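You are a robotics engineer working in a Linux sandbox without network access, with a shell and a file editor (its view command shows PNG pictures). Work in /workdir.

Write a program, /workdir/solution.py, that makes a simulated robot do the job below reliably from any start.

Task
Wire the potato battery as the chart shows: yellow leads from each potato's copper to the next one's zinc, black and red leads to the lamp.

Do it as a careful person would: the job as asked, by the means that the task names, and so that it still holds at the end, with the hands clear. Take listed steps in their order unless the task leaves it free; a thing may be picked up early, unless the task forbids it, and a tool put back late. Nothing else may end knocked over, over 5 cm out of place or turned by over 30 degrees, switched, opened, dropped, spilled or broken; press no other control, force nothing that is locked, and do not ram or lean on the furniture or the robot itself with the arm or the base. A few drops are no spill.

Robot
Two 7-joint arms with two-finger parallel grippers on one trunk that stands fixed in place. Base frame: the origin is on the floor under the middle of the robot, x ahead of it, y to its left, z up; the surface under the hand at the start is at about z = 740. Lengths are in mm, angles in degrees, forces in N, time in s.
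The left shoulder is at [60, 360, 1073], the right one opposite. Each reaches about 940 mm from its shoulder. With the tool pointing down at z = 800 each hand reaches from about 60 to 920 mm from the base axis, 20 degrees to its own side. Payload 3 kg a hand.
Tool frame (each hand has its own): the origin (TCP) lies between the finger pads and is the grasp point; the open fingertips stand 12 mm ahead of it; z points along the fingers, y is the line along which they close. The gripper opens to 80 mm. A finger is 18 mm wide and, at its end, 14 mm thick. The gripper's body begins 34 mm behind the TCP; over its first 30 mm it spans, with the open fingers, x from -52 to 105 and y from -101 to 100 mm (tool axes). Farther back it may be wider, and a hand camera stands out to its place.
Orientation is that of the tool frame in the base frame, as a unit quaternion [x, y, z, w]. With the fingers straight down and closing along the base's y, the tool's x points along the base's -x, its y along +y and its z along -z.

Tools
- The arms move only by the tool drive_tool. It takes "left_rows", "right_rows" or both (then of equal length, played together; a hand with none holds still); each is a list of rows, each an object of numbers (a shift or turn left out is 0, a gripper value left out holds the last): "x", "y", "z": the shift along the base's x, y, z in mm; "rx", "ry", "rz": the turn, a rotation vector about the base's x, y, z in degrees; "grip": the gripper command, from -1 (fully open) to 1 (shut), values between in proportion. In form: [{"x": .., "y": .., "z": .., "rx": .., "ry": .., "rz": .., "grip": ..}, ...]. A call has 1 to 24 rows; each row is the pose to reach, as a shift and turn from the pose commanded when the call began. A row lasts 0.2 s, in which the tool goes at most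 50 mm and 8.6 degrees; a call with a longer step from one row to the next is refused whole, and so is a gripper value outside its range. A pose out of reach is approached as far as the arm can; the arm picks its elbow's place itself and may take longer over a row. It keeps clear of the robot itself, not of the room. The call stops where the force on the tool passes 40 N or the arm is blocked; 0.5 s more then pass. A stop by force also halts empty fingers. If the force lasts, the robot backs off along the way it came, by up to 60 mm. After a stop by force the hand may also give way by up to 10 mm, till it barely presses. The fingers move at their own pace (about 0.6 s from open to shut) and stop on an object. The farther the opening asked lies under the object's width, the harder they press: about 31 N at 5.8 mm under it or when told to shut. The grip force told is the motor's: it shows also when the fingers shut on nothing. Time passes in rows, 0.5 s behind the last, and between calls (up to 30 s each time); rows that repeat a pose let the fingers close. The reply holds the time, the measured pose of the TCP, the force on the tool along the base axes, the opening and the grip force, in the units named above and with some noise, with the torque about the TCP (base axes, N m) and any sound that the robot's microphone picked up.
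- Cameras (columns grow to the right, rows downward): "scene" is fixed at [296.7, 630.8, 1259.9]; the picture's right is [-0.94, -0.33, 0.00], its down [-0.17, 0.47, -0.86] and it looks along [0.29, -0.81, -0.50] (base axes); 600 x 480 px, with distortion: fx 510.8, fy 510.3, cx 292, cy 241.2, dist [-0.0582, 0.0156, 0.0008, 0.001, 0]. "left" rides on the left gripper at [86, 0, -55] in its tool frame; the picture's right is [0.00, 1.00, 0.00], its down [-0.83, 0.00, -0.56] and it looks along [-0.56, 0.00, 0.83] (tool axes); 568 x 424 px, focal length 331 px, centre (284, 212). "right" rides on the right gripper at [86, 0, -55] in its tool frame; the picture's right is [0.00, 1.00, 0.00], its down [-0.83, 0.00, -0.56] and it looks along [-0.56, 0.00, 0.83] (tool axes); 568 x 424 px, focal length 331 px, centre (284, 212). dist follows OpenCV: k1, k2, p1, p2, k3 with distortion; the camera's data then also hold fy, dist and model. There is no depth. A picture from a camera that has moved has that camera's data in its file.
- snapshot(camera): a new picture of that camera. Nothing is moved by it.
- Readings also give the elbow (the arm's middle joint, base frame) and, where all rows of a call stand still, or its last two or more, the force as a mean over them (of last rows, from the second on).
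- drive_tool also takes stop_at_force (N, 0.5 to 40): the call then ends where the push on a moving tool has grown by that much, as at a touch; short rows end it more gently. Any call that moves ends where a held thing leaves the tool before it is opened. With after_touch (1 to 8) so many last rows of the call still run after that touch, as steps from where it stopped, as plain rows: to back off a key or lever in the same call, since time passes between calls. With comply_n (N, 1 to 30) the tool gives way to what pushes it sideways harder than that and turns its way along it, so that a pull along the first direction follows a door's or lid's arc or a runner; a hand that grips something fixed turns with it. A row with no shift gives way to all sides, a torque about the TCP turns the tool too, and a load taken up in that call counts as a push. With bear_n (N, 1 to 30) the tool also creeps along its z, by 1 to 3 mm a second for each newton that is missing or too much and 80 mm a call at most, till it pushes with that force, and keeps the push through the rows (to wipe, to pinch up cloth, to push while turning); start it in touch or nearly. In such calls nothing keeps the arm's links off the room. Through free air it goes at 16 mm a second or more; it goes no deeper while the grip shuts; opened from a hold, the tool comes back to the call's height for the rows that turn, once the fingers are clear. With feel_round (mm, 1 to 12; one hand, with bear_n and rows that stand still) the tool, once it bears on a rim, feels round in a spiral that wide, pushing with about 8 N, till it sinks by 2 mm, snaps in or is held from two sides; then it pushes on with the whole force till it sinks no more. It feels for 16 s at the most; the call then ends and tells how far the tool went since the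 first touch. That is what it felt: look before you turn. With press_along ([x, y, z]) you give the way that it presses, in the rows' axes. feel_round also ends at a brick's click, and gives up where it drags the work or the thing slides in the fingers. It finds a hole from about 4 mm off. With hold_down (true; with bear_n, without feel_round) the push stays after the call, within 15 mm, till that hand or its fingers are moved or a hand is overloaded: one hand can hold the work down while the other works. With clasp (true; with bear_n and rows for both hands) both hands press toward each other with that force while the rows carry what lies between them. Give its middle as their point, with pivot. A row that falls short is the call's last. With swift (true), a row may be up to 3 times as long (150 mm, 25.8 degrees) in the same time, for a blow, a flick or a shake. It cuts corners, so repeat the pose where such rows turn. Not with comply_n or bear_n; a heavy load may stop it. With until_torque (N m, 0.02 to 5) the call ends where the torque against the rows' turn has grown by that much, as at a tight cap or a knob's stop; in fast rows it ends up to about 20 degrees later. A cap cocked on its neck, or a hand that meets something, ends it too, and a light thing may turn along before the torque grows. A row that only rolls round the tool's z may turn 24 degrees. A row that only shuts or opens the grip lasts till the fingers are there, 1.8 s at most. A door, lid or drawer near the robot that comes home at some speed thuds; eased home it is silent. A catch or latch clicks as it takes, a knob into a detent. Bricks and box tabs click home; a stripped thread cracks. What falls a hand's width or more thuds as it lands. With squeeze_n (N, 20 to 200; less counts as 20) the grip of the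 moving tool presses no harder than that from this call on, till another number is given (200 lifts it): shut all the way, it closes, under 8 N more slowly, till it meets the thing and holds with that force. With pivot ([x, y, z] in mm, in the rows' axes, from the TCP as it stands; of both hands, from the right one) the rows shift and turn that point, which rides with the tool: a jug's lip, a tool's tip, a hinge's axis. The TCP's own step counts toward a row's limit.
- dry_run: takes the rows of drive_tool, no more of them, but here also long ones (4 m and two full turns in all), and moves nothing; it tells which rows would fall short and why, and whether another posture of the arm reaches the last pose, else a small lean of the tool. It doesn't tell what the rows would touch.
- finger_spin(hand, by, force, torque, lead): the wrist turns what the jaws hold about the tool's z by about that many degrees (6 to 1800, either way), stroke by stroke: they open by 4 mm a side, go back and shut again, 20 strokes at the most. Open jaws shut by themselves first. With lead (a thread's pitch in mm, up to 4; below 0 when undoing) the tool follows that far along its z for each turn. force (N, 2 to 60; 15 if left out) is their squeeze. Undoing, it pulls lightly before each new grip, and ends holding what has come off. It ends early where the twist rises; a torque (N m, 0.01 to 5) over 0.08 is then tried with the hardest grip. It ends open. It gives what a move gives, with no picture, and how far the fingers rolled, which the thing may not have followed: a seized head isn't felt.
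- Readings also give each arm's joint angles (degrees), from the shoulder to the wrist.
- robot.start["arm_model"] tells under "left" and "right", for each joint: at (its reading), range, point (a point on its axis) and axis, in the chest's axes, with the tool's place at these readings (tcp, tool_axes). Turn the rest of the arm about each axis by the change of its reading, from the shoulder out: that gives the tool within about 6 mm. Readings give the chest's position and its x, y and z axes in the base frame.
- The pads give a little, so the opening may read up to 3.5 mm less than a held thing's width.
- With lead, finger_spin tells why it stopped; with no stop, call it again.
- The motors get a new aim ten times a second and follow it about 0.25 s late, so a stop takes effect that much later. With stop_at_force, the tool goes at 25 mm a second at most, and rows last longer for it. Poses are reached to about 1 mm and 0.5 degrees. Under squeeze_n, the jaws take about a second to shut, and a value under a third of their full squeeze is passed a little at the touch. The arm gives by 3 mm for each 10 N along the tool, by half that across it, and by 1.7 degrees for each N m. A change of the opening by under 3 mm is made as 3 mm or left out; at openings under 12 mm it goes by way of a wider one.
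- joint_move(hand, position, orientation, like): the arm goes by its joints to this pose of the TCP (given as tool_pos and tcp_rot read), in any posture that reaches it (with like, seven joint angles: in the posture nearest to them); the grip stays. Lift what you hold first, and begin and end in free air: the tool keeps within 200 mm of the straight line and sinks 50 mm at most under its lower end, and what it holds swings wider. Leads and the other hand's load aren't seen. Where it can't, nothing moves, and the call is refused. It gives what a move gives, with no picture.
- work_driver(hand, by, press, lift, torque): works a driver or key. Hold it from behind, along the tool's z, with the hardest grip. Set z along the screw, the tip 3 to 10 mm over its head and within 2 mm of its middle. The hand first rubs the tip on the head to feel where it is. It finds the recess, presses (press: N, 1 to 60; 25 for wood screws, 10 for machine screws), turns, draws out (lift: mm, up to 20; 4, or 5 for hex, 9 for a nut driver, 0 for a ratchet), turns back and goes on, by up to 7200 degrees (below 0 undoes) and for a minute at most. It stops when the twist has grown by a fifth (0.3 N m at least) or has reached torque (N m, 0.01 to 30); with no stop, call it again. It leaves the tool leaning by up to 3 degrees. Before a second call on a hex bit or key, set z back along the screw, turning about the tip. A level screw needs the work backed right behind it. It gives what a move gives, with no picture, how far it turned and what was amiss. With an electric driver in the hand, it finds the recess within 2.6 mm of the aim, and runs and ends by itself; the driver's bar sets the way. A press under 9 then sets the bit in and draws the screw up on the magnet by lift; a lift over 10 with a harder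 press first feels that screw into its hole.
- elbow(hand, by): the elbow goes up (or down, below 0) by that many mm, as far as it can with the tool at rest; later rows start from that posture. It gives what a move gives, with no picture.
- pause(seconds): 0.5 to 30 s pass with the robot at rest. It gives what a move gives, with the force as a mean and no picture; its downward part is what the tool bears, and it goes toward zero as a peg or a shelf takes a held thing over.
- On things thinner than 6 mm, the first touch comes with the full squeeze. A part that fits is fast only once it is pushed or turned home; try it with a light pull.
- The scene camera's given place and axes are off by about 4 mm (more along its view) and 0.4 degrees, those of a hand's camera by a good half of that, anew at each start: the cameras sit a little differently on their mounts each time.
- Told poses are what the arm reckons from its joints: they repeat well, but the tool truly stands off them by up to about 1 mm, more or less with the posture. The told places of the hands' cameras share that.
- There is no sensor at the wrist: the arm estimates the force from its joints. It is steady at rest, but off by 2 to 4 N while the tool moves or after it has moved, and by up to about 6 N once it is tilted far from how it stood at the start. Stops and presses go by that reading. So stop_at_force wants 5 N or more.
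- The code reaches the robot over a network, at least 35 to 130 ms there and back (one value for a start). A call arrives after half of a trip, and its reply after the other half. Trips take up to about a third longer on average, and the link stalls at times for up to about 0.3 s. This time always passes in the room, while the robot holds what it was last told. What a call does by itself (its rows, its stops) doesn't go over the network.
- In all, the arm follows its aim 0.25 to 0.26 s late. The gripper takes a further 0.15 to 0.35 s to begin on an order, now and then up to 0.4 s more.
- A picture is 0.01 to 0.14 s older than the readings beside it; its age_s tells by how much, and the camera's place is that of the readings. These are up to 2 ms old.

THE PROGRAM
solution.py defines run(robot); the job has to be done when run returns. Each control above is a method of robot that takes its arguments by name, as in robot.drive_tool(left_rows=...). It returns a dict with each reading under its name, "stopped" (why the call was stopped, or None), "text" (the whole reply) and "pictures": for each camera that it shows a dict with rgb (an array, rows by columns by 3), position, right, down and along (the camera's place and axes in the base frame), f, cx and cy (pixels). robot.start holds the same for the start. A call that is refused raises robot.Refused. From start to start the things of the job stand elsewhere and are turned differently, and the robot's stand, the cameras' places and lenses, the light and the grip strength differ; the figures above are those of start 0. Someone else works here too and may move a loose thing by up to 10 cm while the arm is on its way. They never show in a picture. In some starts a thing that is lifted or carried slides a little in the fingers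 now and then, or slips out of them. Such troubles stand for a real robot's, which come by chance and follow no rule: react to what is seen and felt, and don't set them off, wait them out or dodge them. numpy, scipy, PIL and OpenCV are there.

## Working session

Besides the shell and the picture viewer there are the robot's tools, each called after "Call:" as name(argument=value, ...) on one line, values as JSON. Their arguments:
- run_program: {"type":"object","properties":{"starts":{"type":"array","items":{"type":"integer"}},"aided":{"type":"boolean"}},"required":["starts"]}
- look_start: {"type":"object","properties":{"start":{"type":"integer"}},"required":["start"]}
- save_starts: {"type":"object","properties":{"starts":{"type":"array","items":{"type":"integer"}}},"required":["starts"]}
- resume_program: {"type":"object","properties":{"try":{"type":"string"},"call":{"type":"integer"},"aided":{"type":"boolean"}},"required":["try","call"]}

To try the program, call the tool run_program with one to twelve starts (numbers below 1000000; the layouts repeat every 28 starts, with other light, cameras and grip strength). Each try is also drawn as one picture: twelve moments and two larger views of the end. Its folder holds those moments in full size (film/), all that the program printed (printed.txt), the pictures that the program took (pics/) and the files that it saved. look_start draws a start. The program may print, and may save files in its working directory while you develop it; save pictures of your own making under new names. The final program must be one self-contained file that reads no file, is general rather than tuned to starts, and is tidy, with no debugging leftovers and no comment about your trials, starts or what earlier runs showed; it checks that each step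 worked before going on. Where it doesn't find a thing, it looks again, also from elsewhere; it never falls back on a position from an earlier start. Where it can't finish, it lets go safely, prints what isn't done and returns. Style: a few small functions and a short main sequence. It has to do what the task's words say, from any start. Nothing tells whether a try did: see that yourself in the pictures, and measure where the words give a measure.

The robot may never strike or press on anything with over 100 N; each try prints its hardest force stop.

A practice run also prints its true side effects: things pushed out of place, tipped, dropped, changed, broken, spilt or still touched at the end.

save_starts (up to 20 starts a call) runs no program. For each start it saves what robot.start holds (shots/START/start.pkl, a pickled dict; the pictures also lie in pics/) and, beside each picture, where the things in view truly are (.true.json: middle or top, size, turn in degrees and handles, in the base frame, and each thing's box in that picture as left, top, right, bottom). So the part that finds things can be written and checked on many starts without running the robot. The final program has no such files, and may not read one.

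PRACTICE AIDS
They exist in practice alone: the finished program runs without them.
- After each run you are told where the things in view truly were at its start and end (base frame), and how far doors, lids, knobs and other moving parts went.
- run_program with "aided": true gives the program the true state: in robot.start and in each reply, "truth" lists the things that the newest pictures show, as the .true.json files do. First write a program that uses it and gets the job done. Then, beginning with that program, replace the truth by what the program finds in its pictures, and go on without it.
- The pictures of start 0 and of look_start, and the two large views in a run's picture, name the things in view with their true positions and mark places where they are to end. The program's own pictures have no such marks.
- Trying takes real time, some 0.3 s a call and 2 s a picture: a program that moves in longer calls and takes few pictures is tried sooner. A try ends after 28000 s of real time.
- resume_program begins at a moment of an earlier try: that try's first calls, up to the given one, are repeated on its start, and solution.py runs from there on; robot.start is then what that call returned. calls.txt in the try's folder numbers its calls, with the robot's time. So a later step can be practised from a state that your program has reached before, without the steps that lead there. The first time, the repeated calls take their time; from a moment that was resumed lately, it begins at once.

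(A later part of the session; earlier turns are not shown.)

```bash
cd /workdir && cat src/10_base.py src/20_motion.py
```

```text
"""Wire the potato battery.

Each lead is lifted off the table, its plugs are passed from hand to hand until one
hand holds them along their axis, and they are pushed into their holes under sight.
Lengths are in mm; poses are (position, rotation matrix) in the base frame.
"""
import functools
import itertools

import cv2
import numpy as np
from scipy import ndimage, optimize, stats
from scipy.sparse import csgraph
from scipy.spatial import cKDTree
from scipy.spatial.transform import Rotation

X, Y, Z = np.eye(3)
HANDS = ("left", "right")
SIDE = {"left": 1, "right": -1}
OTHER = {"left": "right", "right": "left"}
CAMERA_AT, CAMERA_PITCH = np.array([86.0, 0.0, -55.0]), 34.0
PADS = np.array([[0.0, -45.0, 2.0], [0.0, 45.0, 2.0]])
WRIST, EASY_REACH = 207.0, 765.0

TABLE, POTATO_TOP, RACK_TOP = 740.0, 47.5, 27.5
POTATOES = [(x, y) for x in (-45, 45) for y in (98, 0, -98)]
HOLES = {"1Zn": (-45, 118, 0), "1Cu": (-45, 78, 0), "2Zn": (-45, 20, 0), "2Cu": (-45, -20, 0),
         "3Zn": (-45, -78, 0), "3Cu": (-45, -118, 0), "4Zn": (45, -118, 0), "4Cu": (45, -78, 0),
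         "5Zn": (45, -20, 0), "5Cu": (45, 20, 0), "6Zn": (45, 78, 0), "6Cu": (45, 118, 0),
         "black socket": (-45, 187.2, 4), "red socket": (45, 187.2, 4)}
LEADS = [("yellow", {"copper": f"{n}Cu", "zinc": f"{n + 1}Zn"}) for n in range(1, 6)]
LEADS += [("black", {"zinc": "1Zn", "black": "black socket"}), ("red", {"copper": "6Cu", "red": "red socket"})]
USUAL_TINT = np.array([0.04, 0.0, 0.11])
COLOURS = ("yellow", "black", "red")
LAMP_LEAD = {"zinc": "black", "copper": "red"}
BODY, RADIUS, TIP, SLEEVE, CORD = 26.0, 6.5, 18.0, 7.0, 290.0
REACH, GRIP_APART, V_PITCH, PATIENCE = BODY / 2 + TIP, 22.5, 50.0, 24


class Setback(Exception):
    """A step did not work out; the lead in work is begun anew."""


class LostFromSight(Setback):
    """A plug is not where it was seen a moment ago."""


# ---------------------------------------------------------------- geometry

def unit(v):
    v = np.asarray(v, float)
    return v / (np.linalg.norm(v, axis=-1, keepdims=True) + 1e-12)


def turn(axis, degrees):
    return Rotation.from_rotvec(unit(axis) * np.radians(degrees)).as_matrix()


def rotvec(R):
    return np.degrees(Rotation.from_matrix(R).as_rotvec())


def angle(a, b):
    return np.degrees(np.arccos(np.clip(unit(a) @ unit(b), -1, 1)))


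def level_with(a, b):
    """The smallest turn that takes one direction to another."""
    return turn(np.cross(a, b) + 1e-9 * X, angle(a, b))


def frame(z, x):
    """Tool axes with the fingers along z and the camera's side towards x."""
    z = unit(z)
    x = unit(x - z * (x @ z))
    return np.column_stack([x, np.cross(z, x), z])


def viewpoint(eye, target, up):
    """The tool pose that puts the hand's camera at eye, looking at target."""
    R = frame(target - eye, up) @ turn(Y, CAMERA_PITCH)
    return eye - R @ CAMERA_AT, R


def grid(xs, ys, z):
    return np.stack(np.broadcast_arrays(xs[:, None], ys[None, :], float(z)), -1)


def box_points(xs, ys, zs):
    return np.array(list(itertools.product(xs, ys, zs)), float)


def sample(image, uv, nearest=False):
    """The image's values at the pixels uv (any shape); zero outside."""
    flat = np.asarray(uv, np.float32).reshape(-1, 2)
    count = len(flat)
    flat = np.resize(flat, (count // 1024 + 1, 1024, 2))
    out = cv2.remap(image, flat, None, cv2.INTER_NEAREST if nearest else cv2.INTER_LINEAR)
    return out.reshape((-1,) + image.shape[2:])[:count].reshape(uv.shape[:-1] + image.shape[2:])


@functools.lru_cache(maxsize=8)
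def beside_fingers(shape, opening):
    """One where a hand's camera sees past its own fingers."""
    down, across = np.indices(shape) - np.array(shape)[:, None, None] / 2
    return np.float32((down < 80) | (np.abs(across) < 1.55 * opening - 6))


def kept(make):
    """Keeps a map with values from 0 to 1 with its picture, in bytes."""
    @functools.wraps(make)
    def get(picture, *arguments):
        if (make, arguments) not in picture.maps:
            picture.maps[make, arguments] = np.uint8(np.clip(make(picture, *arguments), 0, 1) * 255)
        return picture.maps[make, arguments] * np.float32(1 / 255)

    return get


@functools.lru_cache(maxsize=7)
def logarithm(picture, tint):
    """A picture's colours on a logarithmic scale, without the camera's cast."""
    return cv2.LUT(picture.rgb, np.float32(np.log(np.arange(256.0) + 10)[:, None, None] - tint))


class Picture:
    """A picture of a hand's camera, placed by the hand's pose and the camera's calibration."""

    def __init__(self, data, hand, pose, opening, correction, tint):
        self.hand, self.pose, self.tint, self.rgb, self.maps = hand, pose, tint, data["rgb"], {}
        self.f, self.centre = data["f"], np.array([data["cx"], data["cy"]]) - 0.5
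        self.told = np.column_stack([data["right"], data["down"], data["along"]])
        self.clear = beside_fingers(self.rgb.shape[:2], round(opening))
        self.correct(correction)

    def correct(self, correction):
        self.eye = self.pose[0] + self.pose[1] @ CAMERA_AT + self.told @ correction[:3]
        self.axes = self.told @ Rotation.from_rotvec(np.radians(correction[3:])).as_matrix()

    @property
    def log(self):
        return logarithm(self, tuple(self.tint))

    @property
    def light(self):
        return cv2.transform(self.log, np.full((1, 3), 1 / 3))

    @property
    def warm(self):
        """Red over green; grey has none of it."""
        return self.log[..., 0] - self.log[..., 1]

    @property
    def yellow(self):
        """Green over blue; grey has none of it."""
        return self.log[..., 1] - self.log[..., 2]

    def project(self, points):
        local = (points - self.eye) @ self.axes
        return self.f * local[..., :2] / np.maximum(local[..., 2:], 1.0) + self.centre

    def ray(self, uv):
        xy = (np.asarray(uv, float) - self.centre) / self.f
        return unit(np.concatenate([xy, np.ones_like(xy[..., :1])], -1) @ self.axes.T)

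    def on_level(self, uv, z):
        ray = self.ray(uv)
        return self.eye + ray * ((z - self.eye[2]) / ray[..., 2])[..., None]

    def lookup(self, image, points):
        return sample(image, self.project(points))


def share(pictures, test, points):
    """For each point, the share of the pictures that show it in which it passes a colour test."""
    seen = sum(p.lookup(p.clear, points) for p in pictures)
    return sum(p.lookup(p.clear * test(p), points) for p in pictures) / np.maximum(seen, 1)


# ---------------------------------------------------------------- the arms

class Arm:
    """One arm's kinematics, to tell ahead whether its joints allow a way."""

    def __init__(self, start, hand):
        model, chest = start["arm_model"][hand], np.array(start["chest axes"]).T
        origin = np.array(start["chest position"])
        self.zero, self.range = np.radians(model["at"]), np.radians(model["range"])
        self.points, self.axes = model["point"] @ chest.T + origin, model["axis"] @ chest.T
        self.tcp, self.tool = chest @ model["tcp"] + origin, chest @ np.array(model["tool_axes"]).T

    def forward(self, joints):
        R, shift, points, axes = np.eye(3), np.zeros(3), [], []
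        turns = Rotation.from_rotvec(self.axes * (joints - self.zero)[:, None]).as_matrix()
        for point, axis, M in zip(self.points, self.axes, turns):
            points.append(R @ point + shift)
            axes.append(R @ axis)
            shift, R = shift + R @ (point - M @ point), R @ M
        return R @ self.tcp + shift, R @ self.tool, np.array(points), np.array(axes)

    def follow(self, joints, poses):
        """The joints at the end of a way, and the least room (degrees) that they have on its second half."""
        low, high = self.range.T
        room = []
        for position, R in poses:
            for _ in range(4):
                at, tool, points, axes = self.forward(joints)
                error = np.r_[(position - at) / 300, np.radians(rotvec(R @ tool.T))]
                J = np.r_[np.cross(axes, at - points).T / 300, axes.T]
                inverse = J.T @ np.linalg.inv(J @ J.T + 1e-3 * np.eye(6))
                strain = (2 * joints - low - high) / (high - low)
                step = inverse @ error - (np.eye(7) - inverse @ J) @ (0.1 * strain ** 5)
                joints = np.clip(joints + step * min(1, 0.4 / np.abs(step).max()), low, high)
            spare = np.minimum(joints - low - np.radians([0, 0, 0, 20, 0, 0, 0]), high - joints)
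            room.append(np.degrees(spare.min()) - 300 * np.linalg.norm(error))
        return joints, min(room[len(room) // 2:])

    def plan(self, joints, start, goal):
        """The better of the two ways round for the wrist: (way, joints at its end, room)."""
        swing = unit(np.cross(start[1][:, 2], goal[1][:, 2]) + 1e-9 * X), angle(start[1][:, 2], goal[1][:, 2])
        roll = rotvec((turn(*swing) @ start[1]).T @ goal[1])[2]
        options = []
        for twist in (roll, roll - 360 * np.sign(roll)):
            way = Way(start, goal[0] - start[0], swing, twist)
            count = 2 + int(max(way.length / 100, way.turned / 20))
            options.append((way, *self.follow(joints, [way.at(t) for t in np.linspace(0, 1, count + 1)[1:]])))
            if options[-1][2] > 8 or abs(roll) < 25:
                break
        return max(options, key=lambda option: option[2])


class Way:
    """A straight move, along which the tool swings its axis over and rolls about it."""

    def __init__(self, start, shift, swing, twist):
        self.start, self.shift, self.swing, self.twist = start, shift, swing, twist
        self.length, self.turned = np.linalg.norm(shift), np.hypot(swing[1], twist)

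    def at(self, t):
        return self.start[0] + t * self.shift, turn(self.swing[0], t * self.swing[1]) @ self.start[1] @ turn(Z, t * self.twist)


class Rig:
    """The robot, with its last readings and its cameras' calibration."""

    def __init__(self, robot):
        self.robot, self.state = robot, robot.start
        self.arms = {hand: Arm(robot.start, hand) for hand in HANDS}
        self.correction = {hand: np.zeros(6) for hand in HANDS}
        self.tint = {hand: USUAL_TINT for hand in HANDS}
        self.aim = {hand: self.pose(hand) for hand in HANDS}
        self.shut, self.snaps = dict.fromkeys(HANDS, False), 0

    def pose(self, hand):
        return np.array(self.state[hand + "_tool_pos"]), Rotation.from_quat(self.state[hand + "_tcp_rot"]).as_matrix()

    def joints(self, hand):
        return np.radians(self.state[hand + "_joint angles"])

    def width(self, hand):
        return self.state[hand + "_grip_width"]

    def force(self, hand):
        return np.array(self.state[hand + "_contact_force"])

    def stretch(self, hand, pose):
        """How far a pose puts the wrist from the shoulder."""
        return np.linalg.norm(pose[0] - WRIST * pose[1][:, 2] - self.arms[hand].points[1])

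    def within_reach(self, hand, pose):
        """The pose, drawn level towards the shoulder as far as the arm needs."""
        inward = unit((self.arms[hand].points[1] - pose[0]) * [1, 1, 0])
        return pose[0] + inward * 1.15 * max(self.stretch(hand, pose) - EASY_REACH, 0), pose[1]

    def plan(self, hand, goal):
        return self.arms[hand].plan(self.joints(hand), self.aim[hand], goal)

    def hear(self, reply, moved=()):
        """Keeps a reply. After a stop, the next rows count from where the hands stand."""
        self.state = reply
        self.snaps += "snap" in reply["text"]
        log_reply(self)  # dev
        if reply["stopped"] or "out of reach" in reply["text"]:
            for hand in HANDS:
                if hand in moved or np.linalg.norm(self.pose(hand)[0] - self.aim[hand][0]) > 2.5:
                    self.aim[hand] = self.pose(hand)
        return reply["stopped"]

    def drive(self, poses, **options):
        """One call through the listed poses of each hand; tells why it stopped, if it did."""
        rows = {}
        for hand, path in poses.items():
            position, R = self.aim[hand]
            steps = [np.r_[p - position, rotvec(M @ R.T)].tolist() for p, M in path]
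            rows[hand + "_rows"] = [dict(zip(("x", "y", "z", "rx", "ry", "rz"), step)) for step in steps]
        reply = self.robot.drive_tool(**rows, **options)
        self.aim.update({hand: path[-1] for hand, path in poses.items()})
        return self.hear(reply, poses)

    def move(self, goals, step=45.0):
        """Takes the hands to their goals together, starting and ending gently."""
        ways = {hand: self.plan(hand, goal)[0] for hand, goal in goals.items()}
        rows = max(max(way.length / step, way.turned / 7.5) for way in ways.values())
        count = int(rows + (1.9 if rows > 1 else 1))
        pace = np.ones(count)
        pace[[0, -1]] = 0.55
        times = np.cumsum(pace) / pace.sum()
        for part in np.array_split(times, (count - 1) // 22 + 1):
            stopped = self.drive({hand: [way.at(t) for t in part] for hand, way in ways.items()})
            if stopped or any(self.missed(hand, way.at(part[-1])) for hand, way in ways.items()):
                raise Setback(f"a move fell short ({stopped or 'out of reach'})")

    def missed(self, hand, goal):
        position, R = self.pose(hand)
        return np.linalg.norm(position - goal[0]) > 6 or np.linalg.norm(rotvec(R @ goal[1].T)) > 4

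    def shift(self, hand, by, step=45.0):
        position, R = self.aim[hand]
        self.move({hand: (position + by, R)}, step)

    def grip(self, hand, width):
        self.shut[hand] = width == 0
        if self.hear(self.robot.drive_tool(**{hand + "_rows": [{"grip": 1 - width / 40}]}), [hand]):
            raise Setback("the fingers met something")
        return self.width(hand)

    def has_plug(self, hand):
        return 9.5 < self.width(hand) < 14.5

    def wait(self, seconds):
        self.hear(self.robot.pause(seconds=seconds))

    def look(self, hand):
        data = self.robot.snapshot(camera=hand)["pictures"][hand]
        return Picture(data, hand, self.pose(hand), self.width(hand), self.correction[hand], self.tint[hand])
```

```bash
cd /workdir && cat src/30_board.py src/40_cords.py
```

```text
# ---------------------------------------------------------------- the board

def is_potato(picture):
    return (picture.yellow > 0.26) & (picture.warm < 0.17)


def rough_board(pictures):
    """The middle of the six potatoes, or None where they are not in view."""
    xs, ys = np.arange(250.0, 850, 2), np.arange(-500.0, 400, 2)
    seen = share(pictures, is_potato, grid(xs, ys, TABLE + POTATO_TOP))
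    pattern = np.full((91, 161), -0.5, np.float32)
    for x, y in POTATOES:
        cv2.ellipse(pattern, (80 + y // 2, 45 + x // 2), (19, 13), 0, 0, 360, 1, -1)
    match = cv2.filter2D(seen, -1, pattern, borderType=cv2.BORDER_CONSTANT)
    i, j = np.unravel_index(match.argmax(), match.shape)
    return np.array([xs[i], ys[j], TABLE + POTATO_TOP]) if match.max() > 0.4 * (pattern > 0).sum() else None


def find_hole(picture, near, reach):
    """The pixel of a potato's hole that lies within reach of a point, or None."""
    steps = np.arange(-reach - 7, reach + 7.1, 0.5)
    points = grid(steps + near[0], steps + near[1], near[2])
    patch = picture.lookup(picture.log, points)
    flesh = np.median(patch.reshape(-1, 3), 0)
    if patch.min() <= 0 or flesh[1] - flesh[2] < 0.2 or flesh[0] - flesh[1] > 0.2:
        return None
    change = patch - flesh
    weight = np.maximum(-2 * change.mean(2), (change[..., 2] - change[..., 1]) / 0.27)
    labels, count = ndimage.label(weight > 0.55)
    for label in range(1, count + 1):
        spot = labels == label
        if 30 < spot.sum() < 260 and not (spot[[0, -1]].any() or spot[:, [0, -1]].any()):
            mass = np.clip(weight - 0.3, 0, 0.5) * ndimage.binary_dilation(spot, iterations=2)
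            middle = (points * mass[..., None]).sum((0, 1)) / mass.sum()
            if np.linalg.norm(middle - near) < reach:
                return picture.project(middle)
    return None


def find_socket(picture, near, reach):
    """The pixel of a lamp's socket within reach of a point, by its concentric rings, or None."""
    steps, bearings = np.arange(-reach, reach + 0.1, 0.25), np.radians(np.arange(0, 360, 15))
    middles = grid(steps + near[0], steps + near[1], near[2]).reshape(-1, 3)
    rings = np.arange(1.0, 5.6, 0.5)[:, None, None] * np.column_stack([np.cos(bearings), np.sin(bearings), 0 * bearings])
    light = picture.lookup(picture.light, middles[:, None, None] + rings)
    roundness = light.mean(2).var(1) / (light.var((1, 2)) + 0.002)
    return picture.project(middles[roundness.argmax()]) if roundness.max() > 0.6 else None


def find_pads(pictures):
    """The pixels of the middles of an open hand's two dark pads."""
    grey = np.percentile([picture.rgb[300:].mean(2) for picture in pictures], 70, axis=0)
    dark = ndimage.binary_opening(grey < 0.6 * np.median(grey), np.ones((3, 3)))
    labels = ndimage.label(dark)[0]
    pads = [np.bincount(half[half > 0], minlength=1).argmax() for half in np.array_split(labels, 2, axis=1)]
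    return np.array([ndimage.center_of_mass(ndimage.binary_fill_holes(labels == pad))[::-1] for pad in pads]) + [0, 300]


class Board:
    """The board's place. Its own axes start in the middle of the potatoes' tops."""

    def __init__(self, middle, yaw=0.0):
        self.middle, self.R = middle, turn(Z, yaw)

    def point(self, local):
        return self.middle + np.asarray(local, float) @ self.R.T

    def local(self, points):
        return (points - self.middle) @ self.R


def calibrate(pictures, middle):
    """Fits the board's place and both cameras' mounts to the holes and the fingers' pads in the pictures."""
    holes = np.array([hole for name, hole in HOLES.items() if name[0].isdigit()], float)
    prior = np.r_[np.zeros(4), [0.05, 0.05, 0.05, 0.5, 0.5, 0.5] * 2]
    views = [[picture for picture in pictures if picture.hand == hand] for hand in HANDS]
    pads = [(own[0], own[0].pose[0] + PADS @ own[0].pose[1].T, find_pads(own)) for own in views]

    def apply(guess):
        corrections = dict(zip(HANDS, guess[4:].reshape(2, 6)))
        for picture in pictures:
            picture.correct(corrections[picture.hand])
        return Board(middle + guess[:3], guess[3]), corrections

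    def misfit(guess, sightings):
        points = apply(guess)[0].point(holes)
        errors = [p.project(points[k]) - pixel for p, k, pixel in sightings] + [(p.project(at) - pixels).ravel() for p, at, pixels in pads] * 4
        return np.concatenate(errors + [prior * guess])

    guess = np.zeros(16)
    for reach in (11, 7, 4):
        points = apply(guess)[0].point(holes)
        sightings = [(p, k, find_hole(p, point, reach)) for p in pictures for k, point in enumerate(points)]
        sightings = [sighting for sighting in sightings if sighting[2] is not None]
        if any(sum(p.hand == hand for p, _, _ in sightings) < 15 for hand in HANDS):
            raise Setback("too few of the board's holes were seen")
        guess = optimize.least_squares(misfit, guess, args=(sightings,), loss="soft_l1", f_scale=0.7).x
    return apply(guess)


def tint_of(pictures, board):
    """A camera's colour cast, judged by the potatoes."""
    points = board.point([(x, y, 0) for x, y in POTATOES])
    flesh = np.concatenate([(p.lookup(p.log, points) + p.tint)[p.lookup(p.clear, points) > 0.9] for p in pictures])
    return np.median(flesh - flesh[:, 1:2], 0) - [0.09, 0.0, -0.33]


class Scenery:
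    """What stands on the table, as a map of heights over the board's axes."""
    XS, YS = np.arange(-340.0, 440, 2), np.arange(-620.0, 680, 2)

    def __init__(self, board, pictures):
        self.board, self.table = board, board.middle[2] - POTATO_TOP
        self.x, self.y = x, y = np.meshgrid(self.XS, self.YS, indexing="ij")
        self.heights = np.full(x.shape, self.table, np.float32)
        self.add((np.abs(x) < 101) & (y > -158) & (y < 221), 20.5)
        self.add((np.abs(x) < 66) & (np.abs(y - 187) < 25), POTATO_TOP + 4)
        self.add(np.hypot(x, y - 187) < 10, POTATO_TOP + 20)
        for px, py in POTATOES:
            self.add(np.abs((x - px) / 29) ** 3 + np.abs((y - py) / 42) ** 3 < 1, POTATO_TOP)
        self.add(x > 285, 1000)
        self.rack_holes = np.concatenate([self.add_rack(pictures, 1, 6), self.add_rack(pictures, -1, 8)])
        self.add_chart(pictures)

    def add(self, where, height):
        self.heights = np.where(where, np.maximum(self.heights, self.table + height), self.heights).astype(np.float32)

    def level(self, height):
        return self.board.point(grid(self.XS, self.YS, height - POTATO_TOP))

    def add_rack(self, pictures, side, holes):
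        """Finds the rack on one side of the board; returns its holes."""
        wood = share(pictures, lambda p: (p.warm > 0.17) & (p.warm < 0.6) & (p.yellow < 0.75 * p.warm + 0.05), self.level(RACK_TOP))
        wood *= (np.abs(self.y - 31 - 280 * side) < 95) & (np.abs(self.x) < 260)
        half = np.array([20 * holes - 6, 21.5])

        def outline(x, y, yaw):
            return np.maximum(np.abs(x * np.cos(yaw) + y * np.sin(yaw)) - half[0], np.abs(y * np.cos(yaw) - x * np.sin(yaw)) - half[1])

        fits = []
        for yaw in np.radians(np.arange(-15, 15.1, 0.75)):
            distance = outline(*np.mgrid[-180:181:2, -80:81:2], yaw)
            match = cv2.filter2D(wood, -1, np.float32((distance < 0) - 0.5 * (distance < 8)))
            fits.append((match.max(), yaw, np.unravel_index(match.argmax(), match.shape)))
        _, yaw, cell = max(fits)
        self.add(outline(self.x - self.x[cell], self.y - self.y[cell], yaw) < 1, RACK_TOP)
        along = 40 * (np.arange(holes) - (holes - 1) / 2)[:, None] * [np.cos(yaw), np.sin(yaw), 0]
        return self.level(RACK_TOP)[cell] + along @ self.board.R.T

    def add_chart(self, pictures):
        """Finds the chart by the lower edge of its tan panel."""
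        tan = share(pictures, lambda p: (p.yellow > 0.17) & (p.warm < 0.3), self.level(52)) > 0.5
        tan = ndimage.binary_opening(tan & (self.x > 118) & (np.abs(self.y - 31) < 330), np.ones((5, 9)))
        edge = np.where(tan.any(0), self.XS[tan.argmax(0)], np.inf)
        if np.isfinite(edge).sum() < 100:
            raise Setback("the chart was not seen")
        inside = edge < np.percentile(edge[np.isfinite(edge)], 30) + 14
        slope, offset = stats.siegelslopes(edge[inside], self.YS[inside])
        first, last = self.YS[inside][[0, -1]]
        behind = self.x - (offset - 16 + slope * self.y)
        self.add((behind > 0) & (np.abs(self.y - (first + last) / 2) < 214), np.minimum(behind * 3.55 + 3, 310))

    def with_posts(self, tops):
        """The heights, with upright plugs that reach up to the given points."""
        heights = self.heights.copy()
        for top in tops:
            x, y, _ = self.board.local(top)
            heights[np.hypot(self.x - x, self.y - y) < RADIUS + 1] = top[2]
        return heights

    def height(self, points, heights=None):
        cells = (self.board.local(points)[..., 1::-1] - [self.YS[0], self.XS[0]]) / 2
        return np.maximum(sample(self.heights if heights is None else heights, cells, nearest=True), self.table)

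    def shows(self, picture, points):
        """Whether the picture has a free view of the points."""
        rise = (picture.eye - points) / np.maximum(picture.eye[2] - points[..., 2:], 20)
        free = picture.lookup(picture.clear, points) > 0.9
        for climb in (7, 18, 40):
            free &= self.height(points + climb * rise) < points[..., 2] + climb
        return free


# ---------------------------------------------------------------- cords

@kept
def cord_map(picture, colour):
    """From 0 to 1: how much each pixel looks like the middle of a cord of that colour."""
    if colour == "yellow":
        value = (picture.yellow - 1.2 * np.maximum(picture.warm - 0.2, 0)) / 0.3
    elif colour == "red":
        value = (picture.warm - 1.6 * np.maximum(picture.yellow, 0)) / 0.4
    else:
        value = -(picture.light + 1.5 * np.maximum(np.abs(picture.warm) + np.abs(picture.yellow) - 0.2, 0)) / 0.6
    value = cv2.GaussianBlur(value, (0, 0), 1.0)
    ridge = cv2.morphologyEx(value, cv2.MORPH_TOPHAT, cv2.getStructuringElement(cv2.MORPH_ELLIPSE, (13, 13)))
    if colour == "black":
        ridge *= np.abs(picture.warm) + np.abs(picture.yellow) < 0.3
    else:
        ridge *= value > 0.4
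    peak = cv2.dilate(ridge, np.ones((5, 5)))
    return ridge / np.maximum(peak, 0.7) * picture.clear


def sweep(pictures, maps, seeds, scenery, rise, pool):
    """Slides each picture's seed pixels along their rays till the other pictures' maps agree.

    Seeds within pool pixels of each other vote together. Returns the points and their scores.
    """
    found, scores = [np.zeros((0, 3))], [np.zeros(0)]
    for picture, pixels in zip(pictures, seeds):
        low = scenery.board.local(picture.on_level(pixels, scenery.table + 20))
        pixels = pixels[(np.abs(low[:, 0] - 35) < 275) & (np.abs(low[:, 1] - 30) < 500)]
        if not len(pixels):
            continue
        points = picture.on_level(pixels[:, None], scenery.table + rise)
        votes, seen = np.zeros((2,) + points.shape[:2])
        for other, image in zip(pictures, maps):
            if other is not picture and np.linalg.norm(other.eye - picture.eye) < 260:
                shown = scenery.shows(other, points)
                votes += shown * other.lookup(image, points)
                seen += shown
        score = votes / np.maximum(seen + 0.4, 2.4) * (points[..., 2] > scenery.height(points) - 2) - rise / 2000
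        near = np.linalg.norm(pixels[:, None] - pixels, axis=2) <= pool
        score = (2 * near @ score / near.sum(1, keepdims=True) + score) / 3
        best = np.arange(len(pixels)), score.argmax(1)
        rival = np.where(np.abs(rise - rise[best[1], None]) > (7 if pool else 25), score, 0).max(1)
        found.append(points[best])
        scores.append(score[best] * (score[best] > rival + 0.07))
    return np.concatenate(found), np.concatenate(scores)


def crest_pixels(image):
    crest = (image >= cv2.dilate(image, np.ones((1, 5)))) | (image >= cv2.dilate(image, np.ones((5, 1))))
    pixels = np.argwhere(crest & (image > 0.6))[:, ::-1]
    return pixels[np.unique(pixels // 3, axis=0, return_index=True)[1]]


def trace_cords(pictures, scenery, colour):
    """Points along the cords of one colour."""
    maps = [cord_map(picture, colour) for picture in pictures]
    rise = np.r_[np.arange(0.5, 60, 1.0), np.arange(60, 200, 2.0)]
    points, scores = sweep(pictures, maps, [crest_pixels(image) for image in maps], scenery, rise, 7)
    fittings = scenery.board.point([(-45, 186, 0), (0, 186, 8), (45, 186, 0)])
    return thin_out(points[(scores > 0.5) & (cKDTree(fittings).query(points)[0] > 17)])


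def thin_out(points):
    """Averages the points along each cord and drops stray ones."""
    if len(points) < 10:
        return np.zeros((0, 3))
    groups = [group for group in cKDTree(points).query_ball_point(points, 3.0) if len(group) > 2]
    points = np.array([points[group].mean(0) for group in groups]).reshape(-1, 3)
    points = points[np.unique(points // 2.5, axis=0, return_index=True)[1]]
    _, piece = csgraph.connected_components(links(points))
    return points[np.bincount(piece)[piece] > 9]


def links(points, reach=7.0):
    tree = cKDTree(points)
    return tree.sparse_distance_matrix(tree, reach).tocsr()
```

```bash
cd /workdir && cat src/50_plugs.py src/55_hanging.py src/60_layout.py
```

```text
# ---------------------------------------------------------------- plugs

@kept
def plug_map(picture, kind):
    """From 0 to 1: how much each pixel has the colour of such a plug's body."""
    def near(warm, yellow, warm_spread, yellow_spread):
        return np.exp(-(((picture.warm - warm) / warm_spread) ** 2 + ((picture.yellow - yellow) / yellow_spread) ** 2) ** 2 / 2)

    if kind == "copper":
        return near(0.58, 0.62, 0.22, 0.3) * np.clip((picture.light - 3.5) / 0.4, 0, 1)
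    if kind == "red":
        return near(1.0, 0.05, 0.42, 0.22)
    if kind == "black":
        return near(0, 0, 0.15, 0.15) * np.clip((4.55 - picture.light) / 0.35, 0, 1)
    return near(0, 0, 0.09, 0.09) * np.clip((picture.light - 3.9) / 0.3, 0, 1)


class Plug:
    """A plug as seen: the middle of its body, its axis (towards the tip) and how well it fits the pictures.

    A copper plug also has the direction of its strip's width; for round pins that is zero.
    """

    def __init__(self, kind, middle, axis, score=0.0, strip=np.zeros(3)):
        self.kind, self.middle, self.axis, self.score, self.strip, self.colour = kind, middle, axis, score, strip, None

    def at(self, along):
        return self.middle + np.multiply.outer(along, self.axis)

    def in_tool(self, pose):
        return Plug(self.kind, (self.middle - pose[0]) @ pose[1], self.axis @ pose[1], self.score, self.strip @ pose[1])

    def clamped(self):
        """The plug, given in a tool's axes, as the closed pads align it."""
        return Plug(self.kind, self.middle * [1, 0, 1], unit(self.axis * [1, 0, 1]), self.score, self.strip)

    def in_room(self, pose):
        return Plug(self.kind, pose[0] + pose[1] @ self.middle, pose[1] @ self.axis, self.score, pose[1] @ self.strip)


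def outline_of_body():
    """Points round the body's outline: along its axis (-1 to 1), across it, and on its end faces' rims."""
    rim = np.radians([15, 35, 55, 125, 145, 165])
    sides = [(along, across, 0) for along in np.linspace(-0.8, 0.8, 5) for across in (-1, 1)]
    return np.array(sides + [(end, np.cos(a), end * np.sin(a)) for end in (-1, 1) for a in rim])


OUTLINE = outline_of_body()


def plug_fit(picture, colour, middles, axes, blur):
    """How well each pose explains one picture, and how much of it the picture shows."""
    view = middles - picture.eye
    gap = blur * np.linalg.norm(view[0]) / picture.f
    across = unit(np.cross(axes, view))
    rim = np.cross(across, axes) * -np.sign((axes * view).sum(1))[:, None]
    basis = np.stack([axes, across, rim], 1)

    def pixels(local):
        return picture.project(middles[:, None] + np.asarray(local, float) @ basis)

    def contrast(a, b):
        return np.tanh(np.linalg.norm(sample(picture.log, a) - sample(picture.log, b), axis=-1) / 0.5)

    size = np.array([BODY / 2, RADIUS, RADIUS])
    inner, outer, core = pixels(OUTLINE * (size - gap)), pixels(OUTLINE * (size + gap)), pixels(OUTLINE * size * 0.55)
    pin, left, right = (pixels([(BODY / 2 + along, off, 0) for along in (6, 9, 12, 15)]) for off in (0, -5, 5))
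    sleeve = pixels([(-BODY / 2 - along, off, 0) for along in (2, 5) for off in (-1.5, 1.5)])
    edge = contrast(inner, outer) + sample(colour, inner) - 0.7 * sample(colour, outer) + 0.5 * sample(colour, core)
    ends = 0.3 * np.minimum(contrast(pin, left), contrast(pin, right)).mean(1) + 0.15 * sample(colour, sleeve).mean(1)
    shown = sample(picture.clear, outer)
    return ((edge * shown).mean(1) + ends * shown.mean(1)) / 2.5, shown.mean(1)


def search(scores, poses, blurs):
    """Draws ever narrower round the best poses (middle and axis); returns the very best and its score."""
    draw = np.random.default_rng(0).normal
    for blur in blurs:
        poses[:, 3:] = unit(poses[:, 3:])
        score = scores(poses, blur)
        best = poses[np.argsort(-score)[:30]]
        alike = best * np.where(best[:, 3:] @ best[0, 3:] < 0, -1, 1)[:, None] ** [0, 0, 0, 1, 1, 1]
        scatter = np.linalg.cholesky(np.cov(alike.T) + np.diag(np.repeat([0.1, 0.005], 3) ** 2))
        drawn = best[np.minimum(np.abs(draw(size=280) * 10), 29).astype(int)] + 0.7 * draw(size=(280, 6)) @ scatter.T
        poses = np.r_[best, drawn, best * [1, 1, 1, -1, -1, -1]]
    return best[0, :3], best[0, 3:], score.max()


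def scattered(middle, axis, spread, lean):
    shifts, leans = np.random.default_rng(1).normal(size=(2, 1200, 3))
    return np.c_[middle + shifts * spread, axis + leans * lean]


def likeness(pictures, kind, middles, axes, blur):
    fits = np.array([plug_fit(picture, plug_map(picture, kind), middles, axes, blur) for picture in pictures])
    return fits[:, 0].sum(0) / np.maximum(fits[:, 1].sum(0), 0.7 * len(pictures))


def fit_plug(pictures, kind, middle, axis, spread, lean):
    """The pose near a guess that explains the pictures' colours best."""
    def scores(poses, blur):
        return likeness(pictures, kind, poses[:, :3], poses[:, 3:], blur) - (poses[:, 3:] @ axis < 0)

    return Plug(kind, *search(scores, scattered(middle, axis, spread, lean), np.geomspace(np.clip(spread, 1.5, 3.5), 1.2, 9)))


def fit_at_end(pictures, kind, end, along):
    """The plug at a cord's end, where the cord may be kinked."""
    def scores(poses, blur):
        return likeness(pictures, kind, poses[:, :3], poses[:, 3:], blur) - (poses[:, 3:] @ along < -0.1)

    fits = []
    for lean, offsets in ((0.3, [21]), (0.7, [21]), (0.35, [8, -5, -17])):
        poses = scattered(end, along, 4.0, lean)
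        poses[:, :3] += np.resize(offsets, (len(poses), 1)) * unit(poses[:, 3:])
        fits.append(search(scores, poses, np.geomspace(3.5, 1.2, 9)))
    return Plug(kind, *max(fits, key=lambda fit: fit[2]))


@functools.lru_cache
def sharp_edges(kind, from_behind):
    """Points on a plug's edges with their outward normals: along the axis, across it, and towards the far front rim."""
    def arc(along, radius, side, degrees):
        return [(along, radius * c, radius * s, 0.72 * s, c, 0.72 * s)
                for c, s in zip(np.cos(np.radians(degrees)), side * np.sin(np.radians(degrees)))]

    def flanks(alongs, radius):
        return [(along, side * radius, 0, 0, side, 0) for along in alongs for side in (-1, 1)]

    rows = flanks(np.linspace(-9, 11, 5), RADIUS) + arc(13, RADIUS, 1, (25, 45, 65, 115, 135, 155))
    rows += arc(-12.3, 6.3, -1, (20, 35, 50, 130, 145, 160))
    if from_behind:
        rows += arc(-12, 6.3, 1, (45, 75, 105, 135)) + arc(-20.1, 2.4, -1, (20, 45, 135, 160)) + flanks([-18.6], 2.6)
    else:
        rows += arc(13, RADIUS, -1, range(30, 151, 20))
    rows += [(REACH, across, 1.8 * (kind == "copper"), 0.72, 0, 0.72) for across in (-0.3, -0.1, 0.1, 0.3)]
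    return np.array(rows + flanks((22, 25.5), 1.7) * (kind != "copper"))


def sharpness(picture, kind, poses, blur):
    """How strongly a close picture changes across the edges of a plug in each pose."""
    middles, axes = poses[:, :3], poses[:, 3:]
    view = middles - picture.eye
    gap, from_behind = blur * np.linalg.norm(view[0]) / picture.f, bool(axes[0] @ view[0] > 0)
    across, edges = unit(np.cross(axes, view)), sharp_edges(kind, from_behind)
    basis = np.stack([axes, across, np.cross(across, axes) * (-1 if from_behind else 1)], 1)
    inner, outer = (picture.lookup(picture.log, middles[:, None] + (edges[:, :3] + k * gap * edges[:, 3:]) @ basis) for k in (-1, 1))
    step = np.linalg.norm(inner - outer, axis=-1)
    return (step / (step + 0.3)).mean(1)


def sharpen(pictures, plug):
    """The plug's pose, made exact by its edges in close pictures."""
    def scores(poses, blur):
        return np.mean([sharpness(picture, plug.kind, poses, blur) for picture in pictures], 0) - (poses[:, 3:] @ plug.axis < 0.9)

    return Plug(plug.kind, *search(scores, scattered(plug.middle, plug.axis, 1.2, 0.08), np.geomspace(2.5, 0.9, 10)))


def fit_held(picture, pose, plug):
    """A plug between the pads, in the tool's axes; it may have slid or swivelled there from where it was."""
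    position, R = pose
    grey = np.exp(-((picture.warm / 0.16) ** 2 + (picture.yellow / 0.16) ** 2) ** 2 / 2)
    colour = grey if plug.kind in ("zinc", "black") else np.clip(picture.warm / 0.2 - 0.75, 0, 1)
    inside = np.r_[box_points((-12, -4, 4), (-4.5, 4.5), [0]), box_points([-12], (-3.5, 3.5), (-4, 4)), box_points((-15, -18), (-2, 2), [0])]

    def scores(poses, blur):
        middles, axes = position + poses[:, :3] @ R.T, poses[:, 3:] @ R.T
        basis = np.stack([axes, np.broadcast_to(R[:, 1], axes.shape), np.cross(axes, R[:, 1])], 1)
        filled = picture.lookup(colour, middles[:, None] + inside @ basis).mean(1)
        skew = 0.004 * poses[:, 1] ** 2 + 12 * poses[:, 4] ** 2 + (poses[:, 3:] @ plug.axis < 0.6)
        return sharpness(picture, plug.kind, np.c_[middles, axes], blur) + 0.4 * (filled - 1) - skew

    def unmoved(poses, blur):
        change = (poses - np.r_[plug.middle, plug.axis]) * [1, 0, 1, 33, 0, 33]
        return scores(poses, blur) + 0.055 - 0.01 * (change ** 2).sum(1)

    fits = []
    for judge, swivel, spread in ((unmoved, 0, 0.8), (scores, 0, 1.5), (scores, 0, 4.0), (scores, -16, 3.0), (scores, 16, 3.0)):
        M = turn(Y, swivel)
        poses = scattered(M @ plug.middle, M @ plug.axis, [spread, 0.6, spread], [0.03 * spread, 0.005, 0.03 * spread])
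        fits.append(search(judge, poses, np.geomspace(2.2, 0.9, 10)))
    return Plug(plug.kind, *max(fits, key=lambda fit: fit[2]), plug.strip)


def blob_map(picture, kind, distance):
    """Peaks at 1 in the middle of patches that have a plug's colour and are at least as wide."""
    colour, size = plug_map(picture, kind), 3.5 * picture.f / distance
    return (cv2.GaussianBlur(colour, (0, 0), size) - cv2.GaussianBlur(colour, (0, 0), 4 * size)) * 1.6 * picture.clear


# ---------------------------------------------------------------- what hangs in the air

def hanging_cord(pictures, colour, top):
    """Points along the cord of one colour that hangs from a point; the pictures look along y."""
    maps, found = [cord_map(picture, colour) for picture in pictures], []
    for picture, image in zip(pictures, maps):
        rays = picture.ray(crest_pixels(image))[:, None]
        points = picture.eye + rays * (top[1] + np.arange(-90.0, 90)[:, None] - picture.eye[1]) / rays[..., 1:2]
        score = np.min([other.lookup(seen, points) for other, seen in zip(pictures, maps)], 0)
        score *= (np.abs(points[..., 0] - top[0]) < 90) & (np.abs(points[..., 2] - top[2] + 230) < 200)
        found.append(points[np.arange(len(points)), score.argmax(1)][score.max(1) > 0.45])
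    return thin_out(np.concatenate(found))


def hanging_plugs(pictures, cord, kinds):
    """The plugs at a hanging cord's lower ends, the lowest first."""
    ends = [point for point, group in zip(cord, cKDTree(cord).query_ball_point(cord, 9.0)) if point[2] <= cord[group, 2].min()]
    plugs = []
    for end, kind in itertools.product(sorted(ends, key=lambda point: point[2])[:5], kinds):
        plug = fit_at_end(pictures, kind, end, -Z)
        if plug.score > 0.6:
            plugs.append(plug)
    distinct = [plug for plug in plugs if all(np.linalg.norm(plug.middle - other.middle) > 10 or other.score <= plug.score for other in plugs)]
    return sorted(distinct, key=lambda plug: plug.middle[2])


def strip_direction(pictures, plug):
    """The direction of a copper strip's width, from how wide it looks in each picture."""
    first = unit(np.cross(plug.axis, X))
    options = np.array([turn(plug.axis, roll) @ first for roll in range(0, 180, 2)])
    offsets, shifts, score = np.arange(-8, 8.1, 0.2), np.arange(-1.2, 1.25, 0.1)[:, None], 0
    for picture in pictures:
        across = unit(np.cross(plug.axis, plug.middle - picture.eye))
        patch = picture.lookup(picture.log, plug.at(BODY / 2 + np.arange(7.0, 14, 0.5))[:, None] + offsets[:, None] * across)
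        step = np.pad(np.linalg.norm(np.median(patch[:, 4:] - patch[:, :-4], 0), axis=1), 2)
        warm, yellow = patch[..., 0] - patch[..., 1], patch[..., 1] - patch[..., 2]
        copper = np.cumsum(np.median(np.clip((warm - 0.28) / 0.15, -1, 1) * (yellow > warm / 4), 0))
        facing = np.abs(options @ across)
        half = 3.55 * facing + 0.7 * np.sqrt(1 - facing ** 2)
        edges = sum(np.interp(shifts + side * half, offsets, step / (step + 0.25) + side * 0.07 * copper) for side in (-1, 1))
        score = score + (edges - 0.2 * shifts ** 2).max(0)
    return options[score.argmax()]


# ---------------------------------------------------------------- what lies on the table

def survey(rig, middle):
    """Overlapping pictures of the whole table, taken by both hands."""
    pictures = []
    for row, (x, lean) in enumerate(((-200, 20), (-110, 15), (-20, 28))):
        for column in range(4)[::(-1) ** row]:
            goals = {}
            for hand, first in (("left", 455), ("right", 25)):
                eye = middle + [x, first - 135 * min(column, 3 - (hand == "left")) - 45 * (row % 2), 275]
                goals[hand] = rig.within_reach(hand, viewpoint(eye, eye + turn(Y, -lean) @ -Z, -X))
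            rig.move(goals)
            pictures += [rig.look(hand) for hand in HANDS if column < 3 or hand == "right"]
    return pictures


def directions(points):
    """Each cord point's direction, and whether the cord runs evenly on both sides of it."""
    along, even = np.zeros((len(points), 3)), np.zeros(len(points), bool)
    for i, group in enumerate(cKDTree(points).query_ball_point(points, 11.0)):
        middle = points[group].mean(0)
        spread, axes = np.linalg.eigh((points[group] - middle).T @ (points[group] - middle))
        along[i] = axes[:, 2]
        even[i] = spread[2] > 0.88 * (spread.sum() + 1) and np.linalg.norm(points[i] - middle) < 2.5
    return along, even


def cord_ends(points):
    """The places where traced cords end, each with its outward direction."""
    ends = []
    for point, group in zip(points, cKDTree(points).query_ball_point(points, 14.0)):
        outward = point - points[group].mean(0)
        last = np.linalg.norm(outward) > 4 and ((points[group] - point) @ unit(outward)).max() < 0.8
        if last and all(np.linalg.norm(point - end) > 8 for end, _ in ends):
            ends.append((point, unit(outward)))
    return ends


class Layout:
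    """The cords and plugs that a survey shows."""

    def __init__(self, pictures, scenery):
        self.pictures, self.scenery, self.plugs = pictures, scenery, []
        self.cords = {colour: trace_cords(pictures, scenery, colour) for colour in COLOURS}
        self.find_racked()
        for kind in ("copper", "red", "black"):
            self.find_lying(kind)

    def views(self, point):
        return sorted((p for p in self.pictures if self.scenery.shows(p, point)), key=lambda p: np.linalg.norm(p.eye - point))[:6]

    def is_new(self, point):
        return len(self.views(point)) > 1 and all(np.linalg.norm(point - plug.middle) > 11 for plug in self.plugs)

    def standing(self, hole, kind):
        """The upright plug in or over a hole that fits the pictures best."""
        middles = hole + box_points((-1.5, 0, 1.5), (-1.5, 0, 1.5), BODY / 2 + np.arange(-2.0, 16))
        scores = likeness(self.views(hole + BODY * Z) or self.pictures, kind, middles, np.tile(-Z, (len(middles), 1)), 1.2)
        return Plug(kind, middles[scores.argmax()], -Z, scores.max())

    def is_empty(self, hole, kind):
        """Whether the pictures show the bare hole, or nothing like a plug in it."""
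        sightings = sum(find_hole(p, hole, 2.5) is not None for p in self.pictures if self.scenery.shows(p, hole + 2 * Z))
        return sightings > 3 or self.standing(hole, kind).score < 0.4

    def find_racked(self):
        for hole in self.scenery.rack_holes:
            plug = max((self.standing(hole, kind) for kind in ("copper", "red", "black", "zinc")), key=lambda plug: plug.score)
            if plug.score > 0.6:
                self.plugs.append(self.with_cord(plug, [-1]))

    def find_lying(self, kind):
        maps = [blob_map(picture, kind, 330) for picture in self.pictures]
        peaks = [np.argwhere((image >= cv2.dilate(image, np.ones((11, 11)))) & (image > 0.55))[:, ::-1] for image in maps]
        points, scores = sweep(self.pictures, maps, peaks, self.scenery, np.arange(5.0, 75, 2), 0)
        tried = []
        for point in points[np.argsort(-scores)][:np.sum(scores > 0.45)]:
            if len(tried) < 16 and all(np.linalg.norm(point - other) > 8 for other in tried) and self.is_new(point):
                tried.append(point)
                plug = fit_plug(self.views(point), kind, point, np.zeros(3), 2.0, 1.0)
                if plug.score > (0.87 if kind == "black" else 0.8) and abs(plug.axis[2]) < 0.8 and self.is_new(plug.middle):
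                    self.plugs.append(self.with_cord(plug, (-1, 1)))

    def find_zinc(self, colour, near):
        """Grey plugs look much like the table, so they are sought only at the cords' ends near a place."""
        fits = [fit_at_end(self.views(end), "zinc", end, outward) for end, outward in cord_ends(self.cords[colour])
                if np.linalg.norm(end - near) < 200 and self.is_new(end + 21 * outward)]
        for plug in sorted(fits, key=lambda plug: -plug.score):
            if plug.score > 0.65 and abs(plug.axis[2]) < 0.8 and self.is_new(plug.middle):
                round_it = plug.at(np.linspace(-11, 11, 6))[:, None] + np.outer((-8, -4, 4, 8), unit(np.cross(plug.axis, Z)))
                plug.score -= 0.5 * np.mean([p.lookup(cord_map(p, "yellow"), round_it).max(1) for p in self.views(plug.middle)])
                if plug.score > 0.62:
                    self.plugs.append(self.with_cord(plug, (-1, 1)))

    def with_cord(self, plug, ends):
        """The plug, turned so that its cord is behind it, with the cord's colour noted."""
        def evidence(colour, end):
            stub = np.mean([p.lookup(cv2.dilate(cord_map(p, colour), np.ones((3, 3))), plug.at(end * np.array([22.0, 25.0, 28.0])))
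                            for p in self.views(plug.middle)])
            beyond = np.sum(np.linalg.norm(self.cords[colour] - plug.at(end * 45.0), axis=1) < 14)
            return stub * (0.4 + 0.6 * min(beyond / 4, 1))

        colours = ["yellow", LAMP_LEAD[plug.kind]] if plug.kind in LAMP_LEAD else [plug.kind]
        plug.colour, end = max(itertools.product(colours, ends), key=lambda option: evidence(*option))
        if len(colours) > 1 and evidence(plug.colour, end) < 0.1:
            plug.colour = None
        plug.axis = -end * plug.axis
        return plug

    def busyness(self, points):
        """How much the pictures vary round each point; bare surfaces are even."""
        seen = np.array([np.where(self.scenery.shows(p, points), p.lookup(edge_map(p), points), np.inf) for p in self.pictures])
        return np.minimum(np.sort(seen, 0)[1], 1.0)


@kept
def edge_map(picture):
    smooth = cv2.GaussianBlur(picture.log, (0, 0), 1.0)
    return cv2.morphologyEx(smooth, cv2.MORPH_GRADIENT, np.ones((5, 5))).max(2)
```

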